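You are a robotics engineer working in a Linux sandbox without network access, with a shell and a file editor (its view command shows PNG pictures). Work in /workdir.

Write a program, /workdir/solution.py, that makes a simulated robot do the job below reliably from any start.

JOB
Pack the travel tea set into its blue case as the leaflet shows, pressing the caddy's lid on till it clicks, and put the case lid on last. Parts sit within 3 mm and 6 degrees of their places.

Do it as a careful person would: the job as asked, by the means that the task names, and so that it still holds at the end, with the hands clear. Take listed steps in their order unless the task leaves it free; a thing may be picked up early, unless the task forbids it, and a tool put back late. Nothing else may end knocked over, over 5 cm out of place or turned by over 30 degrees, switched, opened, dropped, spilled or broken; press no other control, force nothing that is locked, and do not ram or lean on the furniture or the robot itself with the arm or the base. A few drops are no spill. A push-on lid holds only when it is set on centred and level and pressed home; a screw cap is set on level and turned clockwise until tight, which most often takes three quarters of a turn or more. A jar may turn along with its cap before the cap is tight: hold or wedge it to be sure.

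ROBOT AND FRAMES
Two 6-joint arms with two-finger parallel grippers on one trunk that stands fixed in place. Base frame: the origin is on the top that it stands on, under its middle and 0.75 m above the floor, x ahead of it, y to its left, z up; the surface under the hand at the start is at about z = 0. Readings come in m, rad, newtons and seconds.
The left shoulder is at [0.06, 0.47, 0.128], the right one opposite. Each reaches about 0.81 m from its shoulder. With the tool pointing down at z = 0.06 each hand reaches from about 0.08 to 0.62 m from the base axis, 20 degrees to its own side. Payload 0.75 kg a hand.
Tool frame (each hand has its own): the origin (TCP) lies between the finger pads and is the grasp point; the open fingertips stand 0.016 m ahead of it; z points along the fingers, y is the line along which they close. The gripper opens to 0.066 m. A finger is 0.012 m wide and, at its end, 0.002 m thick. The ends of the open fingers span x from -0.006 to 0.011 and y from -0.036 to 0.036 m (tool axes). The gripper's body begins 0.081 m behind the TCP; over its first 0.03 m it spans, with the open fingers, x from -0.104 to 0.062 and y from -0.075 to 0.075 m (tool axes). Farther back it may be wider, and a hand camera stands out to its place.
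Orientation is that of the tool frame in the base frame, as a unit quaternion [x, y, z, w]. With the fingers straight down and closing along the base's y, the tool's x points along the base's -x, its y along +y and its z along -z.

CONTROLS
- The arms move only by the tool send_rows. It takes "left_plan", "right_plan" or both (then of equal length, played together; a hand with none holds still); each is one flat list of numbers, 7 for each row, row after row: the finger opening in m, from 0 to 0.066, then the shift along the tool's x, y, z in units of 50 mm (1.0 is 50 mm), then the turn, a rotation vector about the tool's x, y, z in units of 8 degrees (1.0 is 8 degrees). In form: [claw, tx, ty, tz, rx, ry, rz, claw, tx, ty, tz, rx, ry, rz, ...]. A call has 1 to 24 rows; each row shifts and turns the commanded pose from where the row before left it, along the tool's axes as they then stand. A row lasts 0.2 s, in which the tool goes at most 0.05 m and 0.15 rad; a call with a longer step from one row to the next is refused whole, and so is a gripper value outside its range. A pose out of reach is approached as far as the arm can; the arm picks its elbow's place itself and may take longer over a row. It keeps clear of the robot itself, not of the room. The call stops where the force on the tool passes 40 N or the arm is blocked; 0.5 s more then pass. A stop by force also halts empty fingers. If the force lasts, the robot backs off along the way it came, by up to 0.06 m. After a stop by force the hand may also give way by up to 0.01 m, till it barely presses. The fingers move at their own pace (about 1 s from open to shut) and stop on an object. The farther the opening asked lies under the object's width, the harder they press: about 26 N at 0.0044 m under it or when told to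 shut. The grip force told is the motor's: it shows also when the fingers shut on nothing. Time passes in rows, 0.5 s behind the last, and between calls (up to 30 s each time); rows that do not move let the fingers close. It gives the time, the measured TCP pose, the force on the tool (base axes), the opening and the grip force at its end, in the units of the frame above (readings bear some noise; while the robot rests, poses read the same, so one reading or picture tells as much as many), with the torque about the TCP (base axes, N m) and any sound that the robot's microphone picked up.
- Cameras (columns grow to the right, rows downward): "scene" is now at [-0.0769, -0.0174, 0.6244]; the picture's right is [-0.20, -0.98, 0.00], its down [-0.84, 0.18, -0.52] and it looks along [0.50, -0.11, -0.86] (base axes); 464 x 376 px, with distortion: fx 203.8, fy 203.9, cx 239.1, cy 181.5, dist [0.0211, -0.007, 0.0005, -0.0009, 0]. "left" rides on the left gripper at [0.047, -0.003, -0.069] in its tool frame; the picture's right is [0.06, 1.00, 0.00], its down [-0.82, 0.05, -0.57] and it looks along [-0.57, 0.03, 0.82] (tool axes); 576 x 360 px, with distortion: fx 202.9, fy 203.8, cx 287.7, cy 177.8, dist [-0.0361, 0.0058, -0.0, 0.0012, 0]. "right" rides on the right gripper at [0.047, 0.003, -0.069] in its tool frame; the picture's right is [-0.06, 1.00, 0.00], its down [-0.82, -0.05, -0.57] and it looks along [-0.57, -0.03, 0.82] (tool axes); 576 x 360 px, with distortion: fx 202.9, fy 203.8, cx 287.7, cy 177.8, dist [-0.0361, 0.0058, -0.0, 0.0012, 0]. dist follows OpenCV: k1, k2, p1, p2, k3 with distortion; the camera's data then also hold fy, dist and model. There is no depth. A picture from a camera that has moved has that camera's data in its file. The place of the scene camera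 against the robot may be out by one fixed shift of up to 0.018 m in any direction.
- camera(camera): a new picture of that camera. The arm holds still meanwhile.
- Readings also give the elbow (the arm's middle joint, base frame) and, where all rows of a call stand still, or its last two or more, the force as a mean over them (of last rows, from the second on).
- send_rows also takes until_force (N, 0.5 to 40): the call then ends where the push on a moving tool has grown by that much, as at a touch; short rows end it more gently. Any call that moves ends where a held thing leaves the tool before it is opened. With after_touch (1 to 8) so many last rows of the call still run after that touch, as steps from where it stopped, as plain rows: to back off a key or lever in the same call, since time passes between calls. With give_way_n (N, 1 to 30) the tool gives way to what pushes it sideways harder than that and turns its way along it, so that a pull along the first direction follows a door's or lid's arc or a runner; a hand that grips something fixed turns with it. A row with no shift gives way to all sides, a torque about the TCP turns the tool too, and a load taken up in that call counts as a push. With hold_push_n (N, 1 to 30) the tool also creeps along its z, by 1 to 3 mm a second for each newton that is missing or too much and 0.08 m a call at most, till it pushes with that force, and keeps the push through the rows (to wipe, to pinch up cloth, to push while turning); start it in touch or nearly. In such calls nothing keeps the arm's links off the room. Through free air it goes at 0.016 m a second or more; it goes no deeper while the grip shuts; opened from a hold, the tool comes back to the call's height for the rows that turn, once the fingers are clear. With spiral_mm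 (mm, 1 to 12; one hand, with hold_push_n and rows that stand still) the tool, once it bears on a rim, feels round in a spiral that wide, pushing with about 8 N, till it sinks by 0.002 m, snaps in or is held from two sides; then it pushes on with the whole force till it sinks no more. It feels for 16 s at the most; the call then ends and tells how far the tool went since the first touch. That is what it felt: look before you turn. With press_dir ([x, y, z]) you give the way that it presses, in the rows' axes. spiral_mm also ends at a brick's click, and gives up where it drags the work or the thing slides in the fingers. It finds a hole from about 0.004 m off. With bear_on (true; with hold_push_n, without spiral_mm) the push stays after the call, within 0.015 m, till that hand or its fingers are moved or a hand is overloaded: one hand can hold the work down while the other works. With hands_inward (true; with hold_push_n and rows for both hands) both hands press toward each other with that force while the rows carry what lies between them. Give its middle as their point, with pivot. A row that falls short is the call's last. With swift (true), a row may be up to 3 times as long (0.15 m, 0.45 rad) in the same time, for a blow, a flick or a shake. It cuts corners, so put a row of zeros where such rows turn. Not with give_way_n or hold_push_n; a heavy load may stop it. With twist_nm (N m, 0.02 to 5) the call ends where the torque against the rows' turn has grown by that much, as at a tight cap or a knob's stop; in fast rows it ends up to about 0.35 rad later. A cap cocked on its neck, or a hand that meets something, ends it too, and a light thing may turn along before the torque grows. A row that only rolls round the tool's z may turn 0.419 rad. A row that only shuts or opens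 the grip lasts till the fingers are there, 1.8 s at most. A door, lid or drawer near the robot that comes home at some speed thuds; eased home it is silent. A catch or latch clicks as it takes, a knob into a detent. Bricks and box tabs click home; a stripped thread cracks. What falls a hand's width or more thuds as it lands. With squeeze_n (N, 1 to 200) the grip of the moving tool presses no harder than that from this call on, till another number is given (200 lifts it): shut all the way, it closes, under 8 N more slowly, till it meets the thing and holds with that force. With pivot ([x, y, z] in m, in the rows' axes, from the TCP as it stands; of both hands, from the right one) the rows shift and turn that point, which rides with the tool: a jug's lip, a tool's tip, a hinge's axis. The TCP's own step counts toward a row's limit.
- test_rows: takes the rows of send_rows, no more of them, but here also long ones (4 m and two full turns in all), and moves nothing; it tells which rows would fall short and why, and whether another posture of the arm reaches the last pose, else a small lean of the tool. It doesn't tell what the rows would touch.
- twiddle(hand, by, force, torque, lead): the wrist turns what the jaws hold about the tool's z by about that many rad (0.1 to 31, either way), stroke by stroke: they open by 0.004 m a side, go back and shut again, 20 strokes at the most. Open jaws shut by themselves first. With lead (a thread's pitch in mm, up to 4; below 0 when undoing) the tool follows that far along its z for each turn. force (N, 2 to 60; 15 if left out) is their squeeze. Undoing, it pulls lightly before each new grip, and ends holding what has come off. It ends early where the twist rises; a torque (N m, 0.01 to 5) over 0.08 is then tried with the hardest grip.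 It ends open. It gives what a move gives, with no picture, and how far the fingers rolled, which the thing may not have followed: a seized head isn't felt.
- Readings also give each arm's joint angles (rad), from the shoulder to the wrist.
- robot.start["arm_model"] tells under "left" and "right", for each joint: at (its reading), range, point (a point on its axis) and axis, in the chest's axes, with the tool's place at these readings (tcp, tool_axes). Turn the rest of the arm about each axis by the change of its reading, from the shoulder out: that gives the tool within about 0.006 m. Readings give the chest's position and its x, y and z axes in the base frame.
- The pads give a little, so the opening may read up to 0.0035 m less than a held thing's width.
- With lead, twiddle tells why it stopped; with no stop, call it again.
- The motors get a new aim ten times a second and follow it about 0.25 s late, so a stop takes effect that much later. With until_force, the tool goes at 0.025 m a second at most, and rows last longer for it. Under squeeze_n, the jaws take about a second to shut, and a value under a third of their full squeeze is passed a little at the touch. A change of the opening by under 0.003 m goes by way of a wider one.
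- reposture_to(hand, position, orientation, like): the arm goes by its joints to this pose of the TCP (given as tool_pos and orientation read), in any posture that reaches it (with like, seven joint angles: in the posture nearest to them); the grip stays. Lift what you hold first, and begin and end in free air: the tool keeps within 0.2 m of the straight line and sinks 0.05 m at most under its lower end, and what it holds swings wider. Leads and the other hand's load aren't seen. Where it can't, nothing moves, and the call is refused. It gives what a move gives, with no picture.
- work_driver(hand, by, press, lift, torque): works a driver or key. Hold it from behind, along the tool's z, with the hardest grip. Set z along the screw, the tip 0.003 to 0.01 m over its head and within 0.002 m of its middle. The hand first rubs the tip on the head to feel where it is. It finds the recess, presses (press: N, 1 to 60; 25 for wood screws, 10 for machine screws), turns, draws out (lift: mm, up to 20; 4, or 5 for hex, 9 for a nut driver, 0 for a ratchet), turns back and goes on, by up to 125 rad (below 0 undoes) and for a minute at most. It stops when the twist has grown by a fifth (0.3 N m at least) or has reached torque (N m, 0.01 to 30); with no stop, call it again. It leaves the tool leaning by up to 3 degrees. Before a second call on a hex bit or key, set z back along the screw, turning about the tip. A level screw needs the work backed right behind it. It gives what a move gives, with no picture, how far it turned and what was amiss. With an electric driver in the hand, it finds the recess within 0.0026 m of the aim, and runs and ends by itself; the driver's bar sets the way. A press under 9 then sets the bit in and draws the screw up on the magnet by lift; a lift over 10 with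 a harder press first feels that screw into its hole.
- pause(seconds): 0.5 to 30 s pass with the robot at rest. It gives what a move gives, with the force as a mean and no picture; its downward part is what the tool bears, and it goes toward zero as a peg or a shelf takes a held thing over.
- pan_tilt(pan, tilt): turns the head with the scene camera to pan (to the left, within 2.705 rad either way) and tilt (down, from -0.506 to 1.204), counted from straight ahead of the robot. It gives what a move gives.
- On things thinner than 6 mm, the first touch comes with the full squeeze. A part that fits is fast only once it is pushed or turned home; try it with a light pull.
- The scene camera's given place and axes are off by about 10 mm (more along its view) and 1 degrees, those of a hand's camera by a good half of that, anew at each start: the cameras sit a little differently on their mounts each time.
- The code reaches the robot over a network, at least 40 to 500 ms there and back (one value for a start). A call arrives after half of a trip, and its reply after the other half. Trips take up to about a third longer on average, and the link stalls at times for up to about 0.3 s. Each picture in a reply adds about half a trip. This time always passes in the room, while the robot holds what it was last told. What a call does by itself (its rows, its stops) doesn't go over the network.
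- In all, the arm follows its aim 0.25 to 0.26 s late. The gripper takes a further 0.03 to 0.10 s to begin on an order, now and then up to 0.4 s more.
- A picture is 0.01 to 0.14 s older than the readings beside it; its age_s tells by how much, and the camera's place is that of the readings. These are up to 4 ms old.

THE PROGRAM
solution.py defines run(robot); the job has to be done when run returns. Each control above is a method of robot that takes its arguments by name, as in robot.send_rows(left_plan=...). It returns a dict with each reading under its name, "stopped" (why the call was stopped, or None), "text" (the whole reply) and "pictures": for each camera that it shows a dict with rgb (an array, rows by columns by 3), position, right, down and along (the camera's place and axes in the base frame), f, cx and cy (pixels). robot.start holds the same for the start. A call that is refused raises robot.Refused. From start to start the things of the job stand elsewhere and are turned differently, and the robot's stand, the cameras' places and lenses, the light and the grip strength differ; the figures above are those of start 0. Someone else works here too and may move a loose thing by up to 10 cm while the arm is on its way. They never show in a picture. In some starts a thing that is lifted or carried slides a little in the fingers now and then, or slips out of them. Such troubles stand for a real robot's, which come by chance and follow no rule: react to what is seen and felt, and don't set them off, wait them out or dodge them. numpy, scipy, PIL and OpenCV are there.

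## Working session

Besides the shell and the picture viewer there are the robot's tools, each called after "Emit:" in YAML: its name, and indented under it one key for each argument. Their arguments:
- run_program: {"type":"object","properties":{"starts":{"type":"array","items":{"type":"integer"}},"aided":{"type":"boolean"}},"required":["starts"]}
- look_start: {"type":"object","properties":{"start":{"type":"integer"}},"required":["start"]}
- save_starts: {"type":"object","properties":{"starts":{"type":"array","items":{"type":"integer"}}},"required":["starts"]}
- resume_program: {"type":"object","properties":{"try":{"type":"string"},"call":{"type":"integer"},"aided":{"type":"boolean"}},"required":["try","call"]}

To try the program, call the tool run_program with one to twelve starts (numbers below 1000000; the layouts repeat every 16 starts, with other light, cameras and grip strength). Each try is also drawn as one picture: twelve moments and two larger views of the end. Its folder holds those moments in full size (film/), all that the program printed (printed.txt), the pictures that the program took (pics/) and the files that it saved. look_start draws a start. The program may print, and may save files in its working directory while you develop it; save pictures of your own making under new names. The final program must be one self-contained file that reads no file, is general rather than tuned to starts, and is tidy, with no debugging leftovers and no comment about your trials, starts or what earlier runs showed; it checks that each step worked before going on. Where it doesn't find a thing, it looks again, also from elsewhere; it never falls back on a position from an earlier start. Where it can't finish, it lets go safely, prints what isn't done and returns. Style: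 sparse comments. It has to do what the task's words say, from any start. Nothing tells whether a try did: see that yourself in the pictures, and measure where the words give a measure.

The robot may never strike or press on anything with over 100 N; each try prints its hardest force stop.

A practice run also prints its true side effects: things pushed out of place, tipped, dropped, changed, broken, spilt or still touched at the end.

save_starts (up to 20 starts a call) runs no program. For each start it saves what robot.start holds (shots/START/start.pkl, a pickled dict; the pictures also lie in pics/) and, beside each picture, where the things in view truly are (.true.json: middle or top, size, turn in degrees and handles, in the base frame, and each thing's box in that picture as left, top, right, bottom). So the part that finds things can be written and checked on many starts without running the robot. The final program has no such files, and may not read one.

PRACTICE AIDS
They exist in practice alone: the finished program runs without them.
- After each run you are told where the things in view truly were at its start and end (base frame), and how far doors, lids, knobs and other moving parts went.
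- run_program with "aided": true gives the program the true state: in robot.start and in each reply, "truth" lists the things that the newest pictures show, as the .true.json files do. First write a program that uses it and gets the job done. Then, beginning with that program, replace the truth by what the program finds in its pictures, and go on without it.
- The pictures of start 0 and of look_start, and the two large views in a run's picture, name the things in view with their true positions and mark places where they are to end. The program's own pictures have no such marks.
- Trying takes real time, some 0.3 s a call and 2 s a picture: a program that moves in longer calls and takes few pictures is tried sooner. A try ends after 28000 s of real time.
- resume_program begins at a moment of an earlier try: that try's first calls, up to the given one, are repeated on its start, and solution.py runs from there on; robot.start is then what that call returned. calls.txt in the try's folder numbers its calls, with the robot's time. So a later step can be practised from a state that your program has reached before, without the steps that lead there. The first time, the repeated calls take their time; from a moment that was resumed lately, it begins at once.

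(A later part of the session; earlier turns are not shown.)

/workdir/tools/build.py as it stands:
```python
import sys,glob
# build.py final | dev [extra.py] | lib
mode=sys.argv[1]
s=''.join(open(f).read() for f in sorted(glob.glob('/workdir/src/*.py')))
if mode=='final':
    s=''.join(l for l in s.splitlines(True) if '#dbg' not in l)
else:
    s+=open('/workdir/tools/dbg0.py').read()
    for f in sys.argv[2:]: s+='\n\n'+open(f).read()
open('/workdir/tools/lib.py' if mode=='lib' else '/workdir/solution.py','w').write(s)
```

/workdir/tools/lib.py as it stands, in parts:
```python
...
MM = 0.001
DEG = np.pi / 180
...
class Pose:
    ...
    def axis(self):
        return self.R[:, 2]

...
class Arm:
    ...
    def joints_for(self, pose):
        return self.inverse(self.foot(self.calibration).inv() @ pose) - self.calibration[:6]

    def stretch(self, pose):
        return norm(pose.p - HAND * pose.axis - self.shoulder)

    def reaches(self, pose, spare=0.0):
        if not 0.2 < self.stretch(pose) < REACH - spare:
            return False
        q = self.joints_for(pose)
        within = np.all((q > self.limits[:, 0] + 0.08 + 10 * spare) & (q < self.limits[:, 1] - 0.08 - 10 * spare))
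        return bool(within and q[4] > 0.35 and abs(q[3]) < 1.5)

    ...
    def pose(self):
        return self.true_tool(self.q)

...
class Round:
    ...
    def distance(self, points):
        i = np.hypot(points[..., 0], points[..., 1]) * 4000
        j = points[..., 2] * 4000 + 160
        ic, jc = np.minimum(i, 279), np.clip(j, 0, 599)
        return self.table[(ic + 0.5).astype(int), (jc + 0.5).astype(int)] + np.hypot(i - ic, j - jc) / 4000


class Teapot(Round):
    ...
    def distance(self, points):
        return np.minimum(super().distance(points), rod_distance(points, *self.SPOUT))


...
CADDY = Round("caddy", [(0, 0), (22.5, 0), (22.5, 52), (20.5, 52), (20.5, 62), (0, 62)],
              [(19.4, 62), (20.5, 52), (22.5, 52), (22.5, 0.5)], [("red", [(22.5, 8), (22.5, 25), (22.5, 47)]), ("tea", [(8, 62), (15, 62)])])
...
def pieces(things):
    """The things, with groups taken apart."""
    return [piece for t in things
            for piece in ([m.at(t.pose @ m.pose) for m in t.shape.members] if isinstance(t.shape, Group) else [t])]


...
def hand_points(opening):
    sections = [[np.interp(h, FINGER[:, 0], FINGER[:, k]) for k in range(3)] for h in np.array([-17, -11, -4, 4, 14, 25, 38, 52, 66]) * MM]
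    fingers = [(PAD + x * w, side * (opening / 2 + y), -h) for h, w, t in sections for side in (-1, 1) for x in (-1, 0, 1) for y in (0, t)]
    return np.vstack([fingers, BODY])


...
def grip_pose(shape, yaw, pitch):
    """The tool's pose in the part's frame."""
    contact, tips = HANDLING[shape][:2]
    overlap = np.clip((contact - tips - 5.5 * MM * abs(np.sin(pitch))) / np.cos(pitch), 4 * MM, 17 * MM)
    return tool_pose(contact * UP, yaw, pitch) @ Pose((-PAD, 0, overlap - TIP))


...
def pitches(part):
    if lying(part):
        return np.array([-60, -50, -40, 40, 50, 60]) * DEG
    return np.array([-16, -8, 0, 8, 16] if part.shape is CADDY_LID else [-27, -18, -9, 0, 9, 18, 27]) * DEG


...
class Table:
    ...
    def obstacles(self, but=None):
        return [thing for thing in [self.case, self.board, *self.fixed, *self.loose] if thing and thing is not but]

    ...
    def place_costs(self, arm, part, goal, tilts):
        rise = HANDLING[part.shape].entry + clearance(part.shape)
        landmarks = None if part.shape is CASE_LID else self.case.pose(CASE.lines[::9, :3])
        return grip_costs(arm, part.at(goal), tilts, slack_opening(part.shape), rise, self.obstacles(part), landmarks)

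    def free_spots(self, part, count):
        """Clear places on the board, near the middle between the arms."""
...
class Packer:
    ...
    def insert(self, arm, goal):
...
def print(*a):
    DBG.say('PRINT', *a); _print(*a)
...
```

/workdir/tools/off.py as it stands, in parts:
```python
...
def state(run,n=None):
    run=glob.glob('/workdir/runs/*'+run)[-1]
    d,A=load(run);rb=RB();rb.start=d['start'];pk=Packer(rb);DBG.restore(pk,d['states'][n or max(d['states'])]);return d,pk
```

View /workdir/v/a.png

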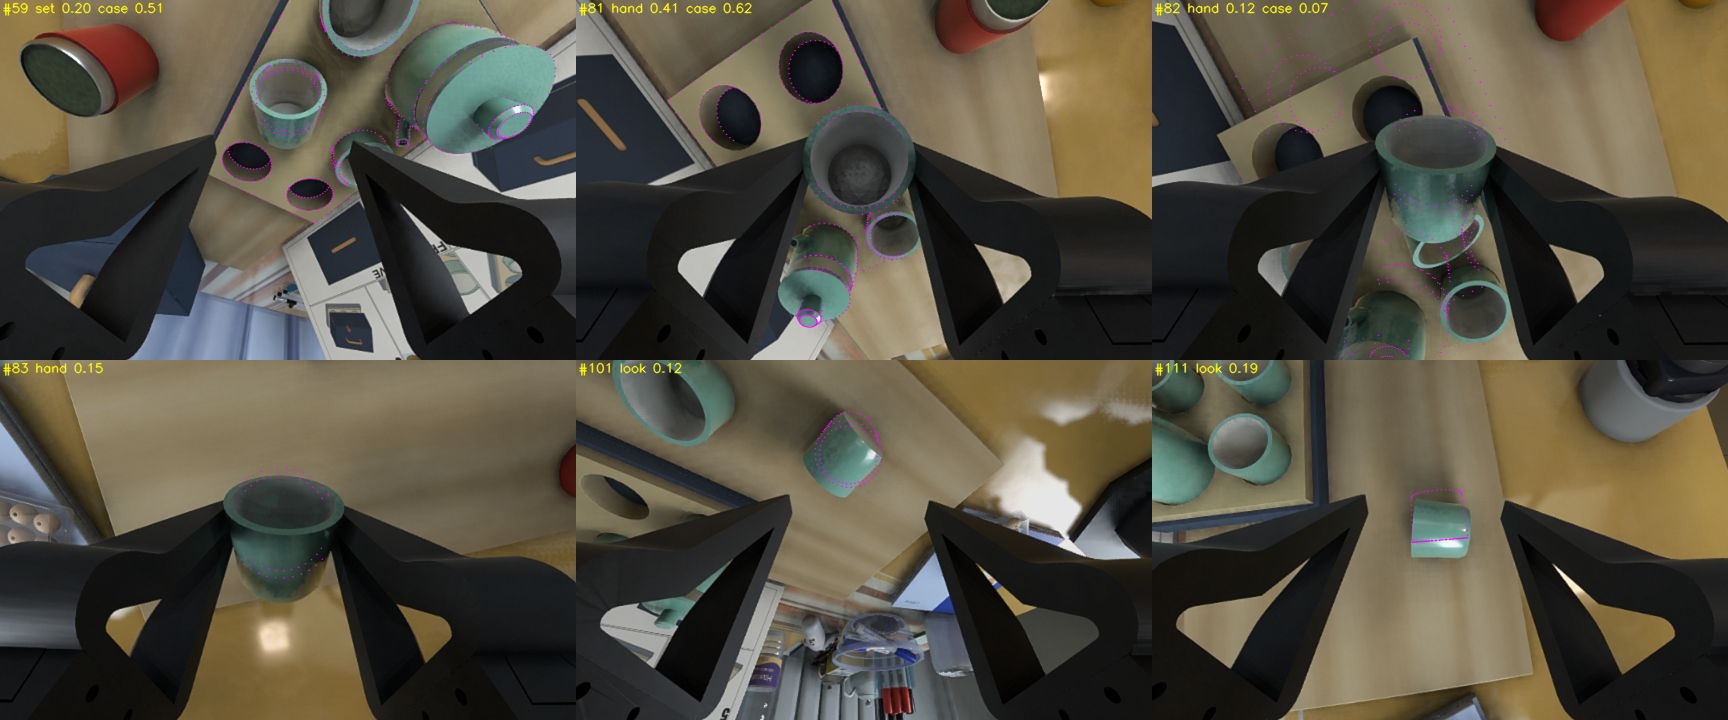

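```bash
cd /workdir && cat runs/015_start5/debug.txt | cut -c1-150 | sed -n '/PLAN caddy at/,$p' | head -24; cat > /tmp/t1.py <<'EOF'
import sys;sys.path.insert(0,'/workdir/tools')
from off import *
d,pk=state('015_start5');T=pk.table
part=[t for t in T.loose if t.shape is CADDY][0]
print(part.pose.p*1000,part.pose.axis.round(2)*100,part.middle*1000,[ (t.shape.name,t.pose.p*1000) for t in T.loose])
a=pk.arms[0];tl=np.arange(-90,91,10)*DEG
names=['table']
for p in tl:
  for yaw in (0,np.pi):
    tool=part.pose@grip_pose(CADDY,yaw,p)
    if tool.axis[2]<-0.3:
        pts=tool(hand_points(0.061));obs=pieces(T.obstacles(part));g=[o.distance(pts).min() for o in obs]
        print(round(p/DEG),round(yaw/DEG),'axis',tool.axis*100,'reach',a.reaches(tool,6*MM),a.stretch(tool)*1000,a.joints_for(tool)/DEG,'gap %.0f'%(min(g)*1000),getattr(obs[np.argmin(g)].shape,'name','post'))
for sp in T.free_spots(part,3):
    for a in pk.arms: print(sp.p*1000,a.name,np.isfinite(T.place_costs(a,part,sp,pitches(part))).sum(1))
EOF
python3 /tmp/t1.py
```

```text
 361 PLAN caddy at [ 406.0 -191.5    9.0] tilt 0 right cost 0.0 pitch 0 yaw -81->-45 direct
 370   #58 look caddy s=0.53 n=74 [ 0.8 -0.7 -0.7] [-2.8 -2.8  0.0]
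 371   #59 look caddy s=0.49 n=130 [ 0.7 -0.9 -0.5] [-0.1 -0.0  0.0]
 375    down 18.62 [-0.5  0.7 17.4] [0.8 1.4 3.4]
 376    down 9.31 [-0.2  0.9  8.5] [1.1 1.7 3.6]
 377    down 0.00 [-0.3  0.7 -0.2] [-0.2  1.1  3.8]
 378   grasp error [-0.2 -0.1 -1.4] width 43.90 22.30
 380   #60 hand caddy s=0.64 n=0 [-0.2  0.0  1.3] [0.1 0.0 1.0] [ 2.6 -0.2  3.3]
 382    TEXT stopped in row 8 (right hand): the held thing left the tool; the commanded pose is now the measured one
 382 PRINT the caddy slipped out of the fingers
 386 checkpoint 266 caddy
 399   discover caddy:0.50 [ 366.1 -205.3   27.1]
 399 PLAN caddy at [ 366.1 -205.3   27.1] tilt 90 right cost 20.9 pitch 40 yaw 122->150 RELAY
 410   #64 look caddy s=0.27 n=29 [-0.2  1.7  2.5] [ 3.5  2.2 -0.1]
 410   discover caddy:0.64 [ 394.1 -247.0   31.5]
 410 PRINT the caddy is not where it was
 410 checkpoint 276 caddy
 410 PRINT neither hand can get the caddy to its place
 410 checkpoint 276 caddy
 410 PRINT neither hand can get the caddy to its place
 410 checkpoint 276 caddy
 410 PRINT neither hand can get the caddy to its place
 410 checkpoint 276 caddy
 410 PRINT neither hand can get the caddy to its place
[ 394.1 -247.0   31.5] [-55.0  84.0  -1.0] [ 377.2 -221.0   31.1] [('case lid', array([ 212.5, -191.9,    7.9])), ('caddy lid', array([122.6, -60.1,  -1.0])), ('caddy', array([ 394.1, -247.0,   31.5]))]
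-90 0 axis [   0.8   -1.3 -100.0] reach True 417.3043662092647 [ 40.3  18.5 104.5  -1.0  56.4  98.5] gap -13 case lid
-80 0 axis [ 10.3 -15.8 -98.2] reach True 422.0534665893588 [ 45.1  19.7 103.2 -12.3  59.1 109.2] gap -18 case lid
-70 0 axis [ 19.5 -29.8 -93.4] reach True 427.98361823692466 [ 49.6  21.9 101.6 -22.3  63.5 118.4] gap -23 case lid
-60 0 axis [ 28.1 -42.9 -85.8] reach True 436.36227323393683 [ 53.9  24.7  99.3 -30.6  69.8 125.8] gap -28 case lid
-50 0 axis [ 35.8 -54.8 -75.6] reach True 444.80794197718643 [ 57.6  28.5  97.0 -37.7  76.4 131.6] gap -31 case lid
-40 0 axis [ 42.4 -64.9 -63.1] reach True 453.3943832424262 [ 60.6  33.0  94.5 -43.9  83.2 136.0] gap -37 case lid
-30 0 axis [ 47.8 -73.1 -48.7] reach True 461.9623036559434 [ 62.9  38.0  92.0 -49.5  90.1 139.4] gap -38 case lid
-20 0 axis [ 51.7 -79.1 -32.8] reach True 470.28516792626283 [ 64.5  43.2  89.5 -54.7  96.9 141.8] gap -42 case lid
20 180 axis [ 51.7 -79.1 -32.8] reach True 471.4285881807994 [ 64.7  43.9  89.2 -54.6  96.8 -37.8] gap -38 case lid
30 180 axis [ 47.8 -73.1 -48.7] reach True 463.135348621001 [ 63.2  38.7  91.7 -49.3  90.0 -40.2] gap -42 case lid
40 180 axis [ 42.4 -64.9 -63.1] reach True 454.5625169099891 [ 61.0  33.7  94.2 -43.7  83.1 -43.5] gap -37 case lid
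50 180 axis [ 35.8 -54.8 -75.6] reach True 445.934891996038 [ 58.1  29.1  96.6 -37.6  76.4 -48.0] gap -31 case lid
60 180 axis [ 28.1 -42.9 -85.8] reach True 437.4112060085246 [ 54.5  25.2  99.0 -30.5  69.8 -53.7] gap -28 case lid
70 180 axis [ 19.5 -29.8 -93.4] reach True 428.91883359931205 [ 50.2  22.3 101.3 -22.2  63.6 -61.0] gap -23 case lid
80 180 axis [ 10.3 -15.8 -98.2] reach True 422.8368786129031 [ 45.7  20.0 103.0 -12.3  59.2 -70.1] gap -18 case lid
90 180 axis [   0.8   -1.3 -100.0] reach True 417.90576547488564 [ 41.0  18.6 104.3  -1.0  56.4 -80.8] gap -13 case lid
[198.6  -4.7  14.9] right [ 1  3  9 14 11  4]
[198.6  -4.7  14.9] left [ 0  5 12 14 12  7]
[198.5  55.3  15.0] right [ 1  2 11 12  9  5]
[198.5  55.3  15.0] left [ 3  6 15 18 13  6]
[198.4 115.3  15.1] right [ 2  4  9 10  8  4]
[198.4 115.3  15.1] left [ 8 12 21 20 17 11]
```

View /workdir/runs/015_start5/film.png

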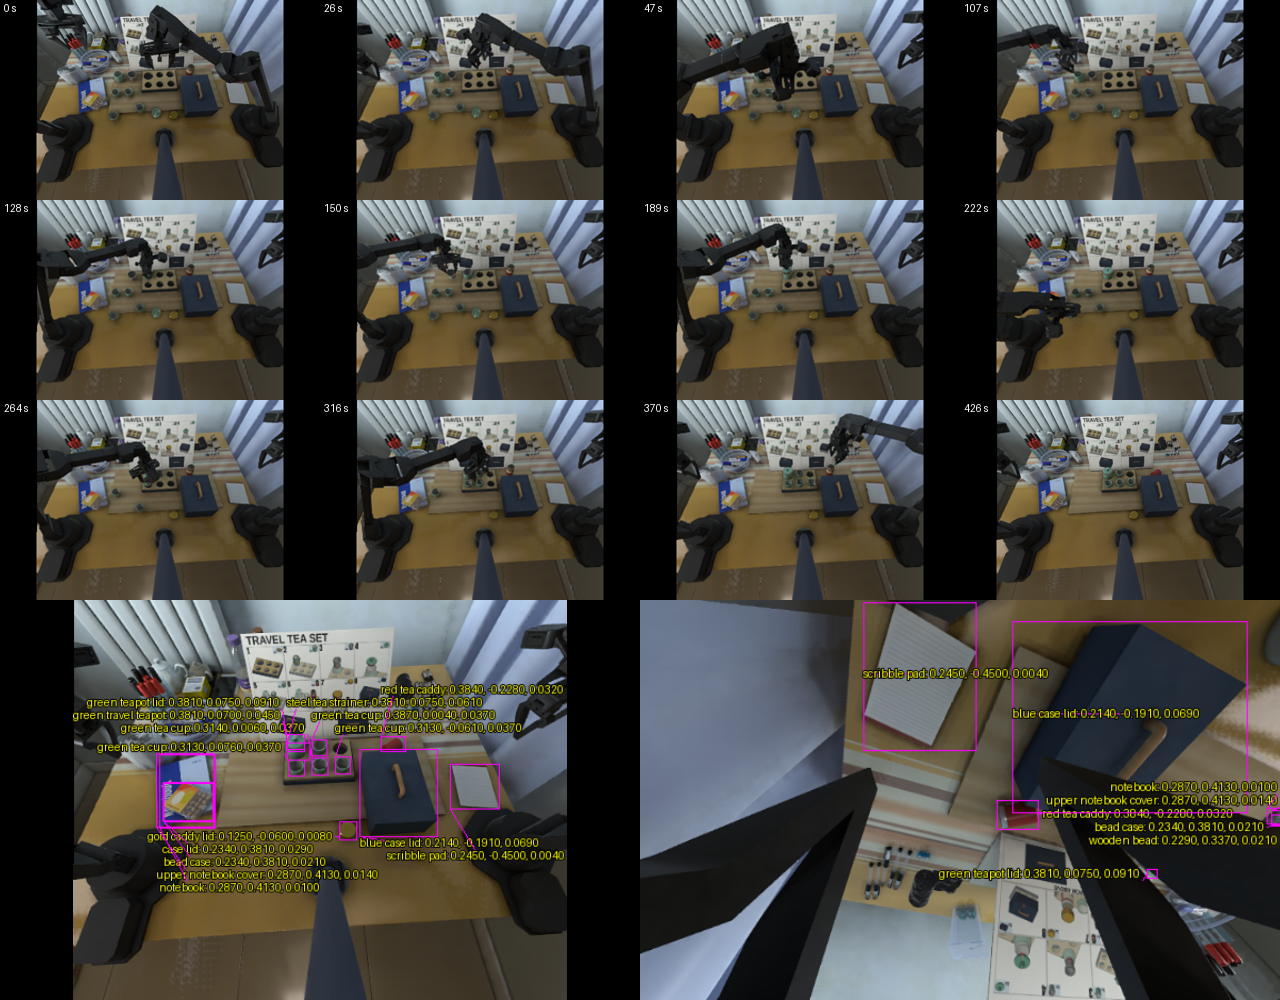

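```bash
cd /workdir && wc -l src/*.py && cat src/10_geom.py src/20_arm.py
```

```text
  187 src/10_geom.py
  229 src/20_arm.py
  237 src/30_shapes.py
   86 src/40_vision.py
  189 src/45_search.py
   82 src/50_calib.py
  143 src/60_plan.py
  135 src/65_table.py
  426 src/70_task.py
 1714 total
"""Packs the travel tea set: teapot, strainer, teapot lid, four cups, caddy, caddy lid, case lid.

Each arm is calibrated against the case with its own camera. Parts are located by fitting their
known shapes to picture edges, measured again in the fingers, and checked once they are set down.
"""
import re
from collections import namedtuple
from functools import cached_property
from itertools import permutations, product

import cv2
import numpy as np
from scipy.optimize import least_squares
from scipy.spatial.transform import Rotation

MM = 0.001
DEG = np.pi / 180
UP = np.array([0.0, 0.0, 1.0])
DOWN = np.diag([-1.0, 1.0, -1.0])
norm = np.linalg.norm


class Trouble(Exception):
    """A step did not work; it may be tried again."""


def rot(vector):
    return cv2.Rodrigues(np.asarray(vector, float))[0]


def rotvec(matrix):
    return Rotation.from_matrix(matrix).as_rotvec()


def rot_y(a):
    c, s = np.cos(a), np.sin(a)
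    return np.array([[c, 0, s], [0, 1, 0], [-s, 0, c]])


def rot_z(a):
    c, s = np.cos(a), np.sin(a)
    return np.array([[c, -s, 0], [s, c, 0], [0, 0, 1]])


def wrap(a, period=2 * np.pi):
    return (a + period / 2) % period - period / 2


def unit(v):
    return v / np.maximum(norm(v, axis=-1, keepdims=True), 1e-12)


def lean(axis):
    """Rotation vector that takes the vertical to this axis."""
    return unit(np.array([-axis[1], axis[0], 0.0])) * np.arccos(np.clip(axis[2], -1, 1))


class Pose:
    def __init__(self, p=(0, 0, 0), R=np.eye(3)):
        self.p, self.R = np.array(p, float), np.array(R, float)

    def __matmul__(self, other):
        return Pose(self.p + self.R @ other.p, self.R @ other.R)

    def __call__(self, points):
        return np.asarray(points) @ self.R.T + self.p

    def inv(self):
        return Pose(-self.R.T @ self.p, self.R.T)

    def shifted(self, by):
        return Pose(self.p + by, self.R)

    def raised(self, dz):
        return self.shifted(dz * UP)

    def nudged(self, x):
        return Pose(self.p + x[:3], rot(x[3:6]) @ self.R)

    def minus(self, other):
        return np.r_[self.p - other.p, rotvec(self.R @ other.R.T)]

    @property
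    def axis(self):
        return self.R[:, 2]

    @property
    def tilt(self):
        return np.arccos(np.clip(self.R[2, 2], -1, 1))

    @property
    def yaw(self):
        level = rot(-lean(self.axis)) @ self.R
        return np.arctan2(level[1, 0], level[0, 0])


def upright(x, y, z, yaw=0.0):
    return Pose((x, y, z), rot_z(yaw))


def tool_pose(p, yaw, pitch=0.0, roll=0.0):
    """Fingers down, the camera looking toward yaw; pitch swings the fingers that way."""
    return Pose(p, rot_z(yaw) @ rot([roll, 0, 0]) @ rot_y(-pitch) @ DOWN)


class View:
    """One picture of a hand camera, with the joint readings that it was taken at."""

    def __init__(self, picture, arm, q):
        self.rgb = np.asarray(picture["rgb"])
        self.f = np.array([picture["f"], picture.get("fy", picture["f"])])
        self.centre = np.array([picture["cx"], picture["cy"]])
        self.dist = np.array(picture.get("dist", np.zeros(5)), float)
        self.size = np.array(self.rgb.shape[1::-1])
        self.arm, self.q = arm, q
        self.place()
        self.hidden = arm.finger_mask(self)
        self.light = cv2.GaussianBlur(((self.rgb.astype(np.float32) + 10) / 100) ** 2.2, (0, 0), 0.6)
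        self.grain = 0.03 + 2.5 * np.median(steepness(self.light[:, :-1], self.light[:, 1:])[1][~self.hidden[:, 1:]])

    def place(self):
        self.tool = self.arm.true_tool(self.q)
        self.pose = self.tool @ self.arm.true_mount()

    @cached_property
    def tints(self):
        """Red and blue against green, in logarithms."""
        level = np.log(cv2.GaussianBlur(self.rgb.astype(np.float32), (0, 0), 0.7) + 6)
        return level[..., ::2] - level[..., 1:2]

    @cached_property
    def colours(self):
        """For each of the set's colours, how well each pixel matches it (0 to 1)."""
        red, blue = np.moveaxis(self.tints - self.arm.beige.astype(np.float32), -1, 0)
        green, glare = -red - blue / 2, ramp(self.rgb.min(2).astype(np.float32), 200, 240)
        maps = {"mint": ramp(green, 0.04, 0.13) * ramp(blue, -0.02, 0.06) * ramp(blue, 0.36, 0.27),
                "tea": ramp(green, 0.08, 0.16) * ramp(np.abs(blue + 0.02), 0.15, 0.08),
                "red": ramp(red + np.minimum(blue, 0) / 3, 0.12, 0.25),
                "gold": np.maximum(ramp(blue, -0.3, -0.5) * ramp(red, 0.5, 0.35), 0.7 * glare),
                "steel": ramp(np.abs(blue - 0.22), 0.18, 0.1) * ramp(np.abs(green + 0.03), 0.13, 0.06),
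                "blue": ramp(blue, 0.33, 0.42),
                "dark": ramp(blue, 0.2, 0.3),
                "tan": ramp(red, 0.03, 0.09) * ramp(np.abs(blue + 0.07), 0.16, 0.08),
                "paper": ramp(np.hypot(red + 0.07, blue - 0.22), 0.14, 0.07) * ramp(self.light[..., 1], 0.6, 1.0),
                "beige": ramp(np.hypot(red, blue), 0.16, 0.08)}
        return {**maps, **{"not " + colour: 1 - maps[colour] for colour in ("blue", "paper", "beige")}}

    @cached_property
    def edge_map(self):
        """Edge clarity times (cos, sin) of twice the normal's angle."""
        scale = 4 * (2 * self.light.mean(2, keepdims=True)) ** 0.75
        gx, gy = cv2.Sobel(self.light, -1, 1, 0) / scale, cv2.Sobel(self.light, -1, 0, 1) / scale
        xx, yy, xy = (gx * gx).sum(2), (gy * gy).sum(2), (gx * gy).sum(2)
        return cv2.GaussianBlur(np.dstack([xx - yy, 2 * xy]) / (xx + yy + np.float32(4 * self.grain) ** 2)[..., None], (0, 0), 0.8)

    def project(self, points):
        v = (points - self.pose.p) @ self.pose.R
        z = np.maximum(v[..., 2], 1e-3)
        x, y = v[..., 0] / z, v[..., 1] / z
        r2 = np.minimum(x * x + y * y, 4.0)
        k1, k2, p1, p2, k3 = self.dist
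        scale = 1 + r2 * (k1 + r2 * (k2 + r2 * k3))
        u = x * scale + 2 * p1 * x * y + p2 * (r2 + 2 * x * x)
        w = y * scale + p1 * (r2 + 2 * y * y) + 2 * p2 * x * y
        return np.stack([u, w], -1) * self.f + self.centre

    def shows(self, uv):
        inside = np.all((uv > 2) & (uv < self.size - 3), axis=-1)
        x, y = np.moveaxis(np.clip(uv, 0, self.size - 1).astype(int), -1, 0)
        return inside & ~self.hidden[y, x]


def ramp(x, zero, one):
    return np.clip((x - zero) / (one - zero), 0, 1)


def steepness(a, b):
    """The step in light between two samples, plain and weighed against their brightness."""
    step = norm(a - b, axis=-1)
    return step, step / (a + b).mean(-1) ** 0.75


def sample(image, uv):
    flat = np.clip(uv, -1e4, 1e4).astype(np.float32).reshape(-1, uv.shape[-2], 2)
    out = np.concatenate([cv2.remap(image, flat[i:i + 30000], None, cv2.INTER_LINEAR, borderMode=cv2.BORDER_REPLICATE)
                          for i in range(0, len(flat), 30000)])
    return out.reshape(uv.shape[:-1] + image.shape[2:])


# ---------------------------------------------------------------- arms

FULL_OPEN = 0.066
TIP, PAD = 0.017, 0.0025  # the fingertips' middle along the tool's z and x
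UPPER_ARM, FOREARM, HAND = np.array([0.06, 0.0, 0.3]), 0.3, 0.1996
REACH = 0.598
STAGE = 10 * MM
STICTION = np.array([4.0, 10.5, 7.2, 2.6, 1.0, 6.0]) * 1e-3
# joint offsets, camera shift and turn on the hand, shift and turn of the arm's foot
CALIBRATION_SPREAD = np.repeat([0.015, 0.04, 0.007, 0.012, 0.004, 0.01], 3)
# finger outline: height over the TCP, half width, thickness
FINGER = np.array([[-17, 5.5, 2], [-6, 9, 7], [5, 13, 12], [25, 20, 21], [50, 28, 27], [78, 22, 27]]) * MM


class Arm:
    def __init__(self, robot, name):
        self.robot, self.name = robot, name
        self.side = 1 if name == "right" else -1
        model = robot.start["arm_model"][name]
        self.shoulder = np.array(model["point"][1]) + robot.start["chest position"]
        self.limits = np.delete(model["range"], 2, axis=0)
        self.calibration = np.zeros(18)
        self.beige = np.array([0.04, -0.21])
        self.slack = np.zeros(6)
        self.load, self.load_width = None, 0.0
        self.clicked = False
        self.tried = []
        self.take_in(robot.start)
        self.opening = FULL_OPEN if self.width > FULL_OPEN - 2 * MM else self.width
        self.mount = self.forward(self.q).inv() @ self.given_pose(robot.start["pictures"][name])

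    def forward(self, q):
        upper = rot_z(self.side * q[0]) @ rot_y(q[1])
        fore = upper @ rot_y(q[2])
        R = fore @ rot_z(self.side * q[3]) @ rot_y(q[4]) @ rot_z(self.side * q[5])
        return Pose(self.shoulder + upper @ UPPER_ARM + FOREARM * fore[:, 2] + HAND * R[:, 2], R)

    def inverse(self, pose):
        w = pose.p - HAND * pose.axis - self.shoulder
        upper, crank = norm(UPPER_ARM), np.arctan2(UPPER_ARM[0], UPPER_ARM[2])
        bend = np.arccos(np.clip((w @ w - upper ** 2 - FOREARM ** 2) / (2 * upper * FOREARM), -1, 1))
        azimuth = np.arctan2(w[1], w[0])
        rise = np.arctan2(np.hypot(*w[:2]), w[2]) - np.arctan2(FOREARM * np.sin(bend), upper + FOREARM * np.cos(bend))
        M = (rot_z(azimuth) @ rot_y(rise + bend)).T @ pose.R
        return np.array([self.side * azimuth, rise - crank, bend + crank, self.side * np.arctan2(M[1, 2], M[0, 2]),
                         np.arccos(np.clip(M[2, 2], -1, 1)), self.side * np.arctan2(M[2, 1], -M[2, 0])])

    def foot(self, c):
        R = rot(c[15:18])
        return Pose(self.shoulder - R @ self.shoulder + c[12:15], R)

    def true_tool(self, q, c=None):
        c = self.calibration if c is None else c
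        return self.foot(c) @ self.forward(q + c[:6])

    def true_mount(self, c=None):
        return self.mount.nudged((self.calibration if c is None else c)[6:12])

    def joints_for(self, pose):
        return self.inverse(self.foot(self.calibration).inv() @ pose) - self.calibration[:6]

    def stretch(self, pose):
        return norm(pose.p - HAND * pose.axis - self.shoulder)

    def reaches(self, pose, spare=0.0):
        if not 0.2 < self.stretch(pose) < REACH - spare:
            return False
        q = self.joints_for(pose)
        within = np.all((q > self.limits[:, 0] + 0.08 + 10 * spare) & (q < self.limits[:, 1] - 0.08 - 10 * spare))
        return bool(within and q[4] > 0.35 and abs(q[3]) < 1.5)

    def eased(self, pose):
        """The pose, leaned away from the shoulder as far as it takes to bring it into reach."""
        step = rot(DEG * unit(np.cross(-pose.axis, self.shoulder - pose.p)))
        for _ in range(45):
            if self.stretch(pose) < REACH:
                break
            pose = Pose(pose.p, step @ pose.R)
        return pose

    @property
    def pose(self):
        return self.true_tool(self.q)

    def take_in(self, reply):
        self.reply = reply
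        joints = np.delete(reply[self.name + "_joint angles"], 2)
        self.q = self.inverse(Pose(reply[self.name + "_tool_pos"], self.forward(joints).R))
        self.width = reply[self.name + "_grip_width"]
        self.force = np.array(reply.get(self.name + "_mean force", reply[self.name + "_force"])) #dbg
        self.listen(reply)

    def listen(self, reply):
        for sound in re.findall(r"snap|click|pop", " ".join(re.findall(r"heard:.*", reply.get("text", "")))):
            self.clicked = sound != "pop"

    @staticmethod
    def given_pose(picture):
        u, _, vt = np.linalg.svd(np.array([picture["right"], picture["down"], picture["along"]], float).T)
        return Pose(picture["position"], u @ vt)

    def look(self):
        reply = self.robot.camera(camera=self.name)
        self.listen(reply)
        DBG.reply(reply) #dbg
        return self.view_of(reply["pictures"][self.name])

    def view_of(self, picture):
        view = View(picture, self, self.inverse(self.given_pose(picture) @ self.mount.inv()))
        DBG.view(view, picture) #dbg
        return view

    def finger_mask(self, view):
        mask = np.zeros(view.rgb.shape[:2], np.uint8)
        for side in (-1, 1):
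            rings = [[(x, side * (self.width / 2 + y), -h) for x in (PAD - w, PAD + w) for y in (0, t)] for h, w, t in FINGER[:5]]
            uv = view.project(view.tool(np.array(rings)))
            for a, b in zip(uv[:-1], uv[1:]):
                cv2.fillConvexPoly(mask, cv2.convexHull(np.clip(np.r_[a, b], -3000, 3000).astype(np.int32)), 1)
        return cv2.dilate(mask, np.ones((9, 9), np.uint8)) > 0

    def send(self, rows, **options):
        try:
            reply = self.robot.send_rows(**{self.name + "_plan": [float(v) for row in rows for v in row]}, **options)
        except self.robot.Refused as refusal:
            raise Trouble(f"the {self.name} arm refused a move: {refusal}")
        self.take_in(reply)
        DBG.sent(self, rows, options) #dbg
        if reply["stopped"] or "short by" in reply["text"]:
            self.slack = np.zeros(6)
        if self.load and self.width < self.load_width - 5 * MM:
            name, self.load = self.load.shape.name, None
            raise Trouble(f"the {name} slipped out of the fingers")
        return reply

    def take(self, load):
        self.load, self.load_width = load, self.width

    def hold_still(self, rows, **options):
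        return self.send([[self.opening, 0, 0, 0, 0, 0, 0]] * rows, **options)

    def set_opening(self, opening):
        self.opening = float(np.clip(opening, 0, FULL_OPEN))
        self.hold_still(2)

    def line(self, start, end, step):
        """Poses on a straight line; the wrist rolls the way that its limits allow."""
        def split(pose):
            tilt = lean(-pose.axis)
            level = rot(-tilt) @ pose.R @ DOWN
            w = pose.p - HAND * pose.axis - self.shoulder
            azimuth = np.arctan2(w[1], w[0])
            return np.r_[pose.p, tilt, azimuth + wrap(np.arctan2(level[1, 0], level[0, 0]) - azimuth)]
        a, b = split(start), split(end)
        count = int(max(norm(b[:3] - a[:3]) / step, norm(b[3:] - a[3:]) / 0.12)) + 1
        return [Pose(s[:3], rot(s[3:6]) @ rot_z(s[6]) @ DOWN) for s in np.linspace(a, b, count + 1)[1:]]

    def move(self, *targets, step=0.035, touching=False):
        """Follows straight lines, leading each joint by its stiction. Tells whether the move ran to its end."""
        path = [self.pose]
        for target in targets:
            path += self.line(path[-1], target, step)
        path = [self.eased(pose) for pose in path[1:]]
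        if not self.reaches(path[-1], -3 * MM):
            raise Trouble(f"the {self.name} arm can't reach {path[-1].p.round(3)}")
        joints = [self.joints_for(pose) for pose in path]
        return all(self.follow(joints[first:first + 20], touching) for first in range(0, len(joints), 20))

    def follow(self, joints, touching=False):
        """In touch, what a joint lags beyond its stiction is a push, which the next move takes back."""
        rows, slack, anchor, last = [], np.clip(self.slack, -STICTION, STICTION), self.q, self.forward(self.q)
        for q in joints:
            moved = np.abs(q - anchor) > 0.7e-3
            slack, anchor = np.where(moved, np.sign(q - anchor) * STICTION, slack), np.where(moved, q, anchor)
            aim = self.forward(q + slack - self.slack)
            step = last.inv() @ aim
            parts = int(max(norm(step.p) / 0.049, norm(rotvec(step.R)) / 0.148)) + 1
            rows += [[self.opening, *(step.p / 0.05 / parts), *(rotvec(step.R) / (8 * DEG) / parts)]] * parts
            last = aim
        for first in range(0, len(rows), 24):
            reply = self.send(rows[first:first + 24])
            if reply["stopped"] or "short by" in reply["text"]:
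                return False
        DBG.calls[-1].update(goal=joints[-1], lead=slack - self.slack, slack0=self.slack, touching=touching) #dbg
        self.slack = slack + joints[-1] - self.q
        if not touching:
            self.slack = np.clip(self.slack, -STICTION, STICTION)
        return True

    def relax(self):
        if np.any(np.abs(self.slack) > STICTION + 4e-3):
            self.follow([self.q])

    def settle(self, target, tolerance, tries=4):
        """Corrects till the fingertips, or the foot of the load, are that near their place sideways."""
        points = self.load.pose(self.load.shape.foot) if self.load else np.array([(PAD, y, TIP) for y in (-0.033, 0.033)])
        for _ in range(tries):
            error = self.pose(points) - target(points)
            if norm(error[:, :2], axis=1).max() < tolerance and np.abs(error[:, 2]).max() < 2.5 * MM or not self.move(target):
                break

    def descend(self, target, way, free):
        """Goes against the way to the target; after the free stretch in stages, so as to press only lightly on what it meets.

        Gives how much is left to go.
        """
        rest = max((self.pose.p - target.p) @ way - free, 0)
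        for planned in np.linspace(rest, 0, int(rest / STAGE) + 2)[1:]:
            moved = self.move(target.shifted(planned * way), step=3 * MM, touching=True)
            left = (self.pose.p - target.p) @ way
            DBG.say('   down', planned * 1000, self.pose.minus(target)[:3] * 1000, self.force) #dbg
            if not moved or left > planned + 5.5 * MM:
                break
        self.relax()
        return left

    def press(self, depth):
        """Presses down harder and harder, till there is a click or the aim lies that deep."""
        start = self.pose
        for by in np.arange(6 * MM, depth + MM, 6 * MM):
            if self.clicked or not self.move(start.raised(-by), step=3 * MM, touching=True):
                break
            DBG.say('   press', by * 1000, self.pose.minus(start)[:3] * 1000, self.force) #dbg
        self.relax()

    def feel_for_hole(self):
        self.hold_still(10, hold_push_n=8, spiral_mm=3, press_dir=[float(v) for v in -UP @ self.pose.R])
```

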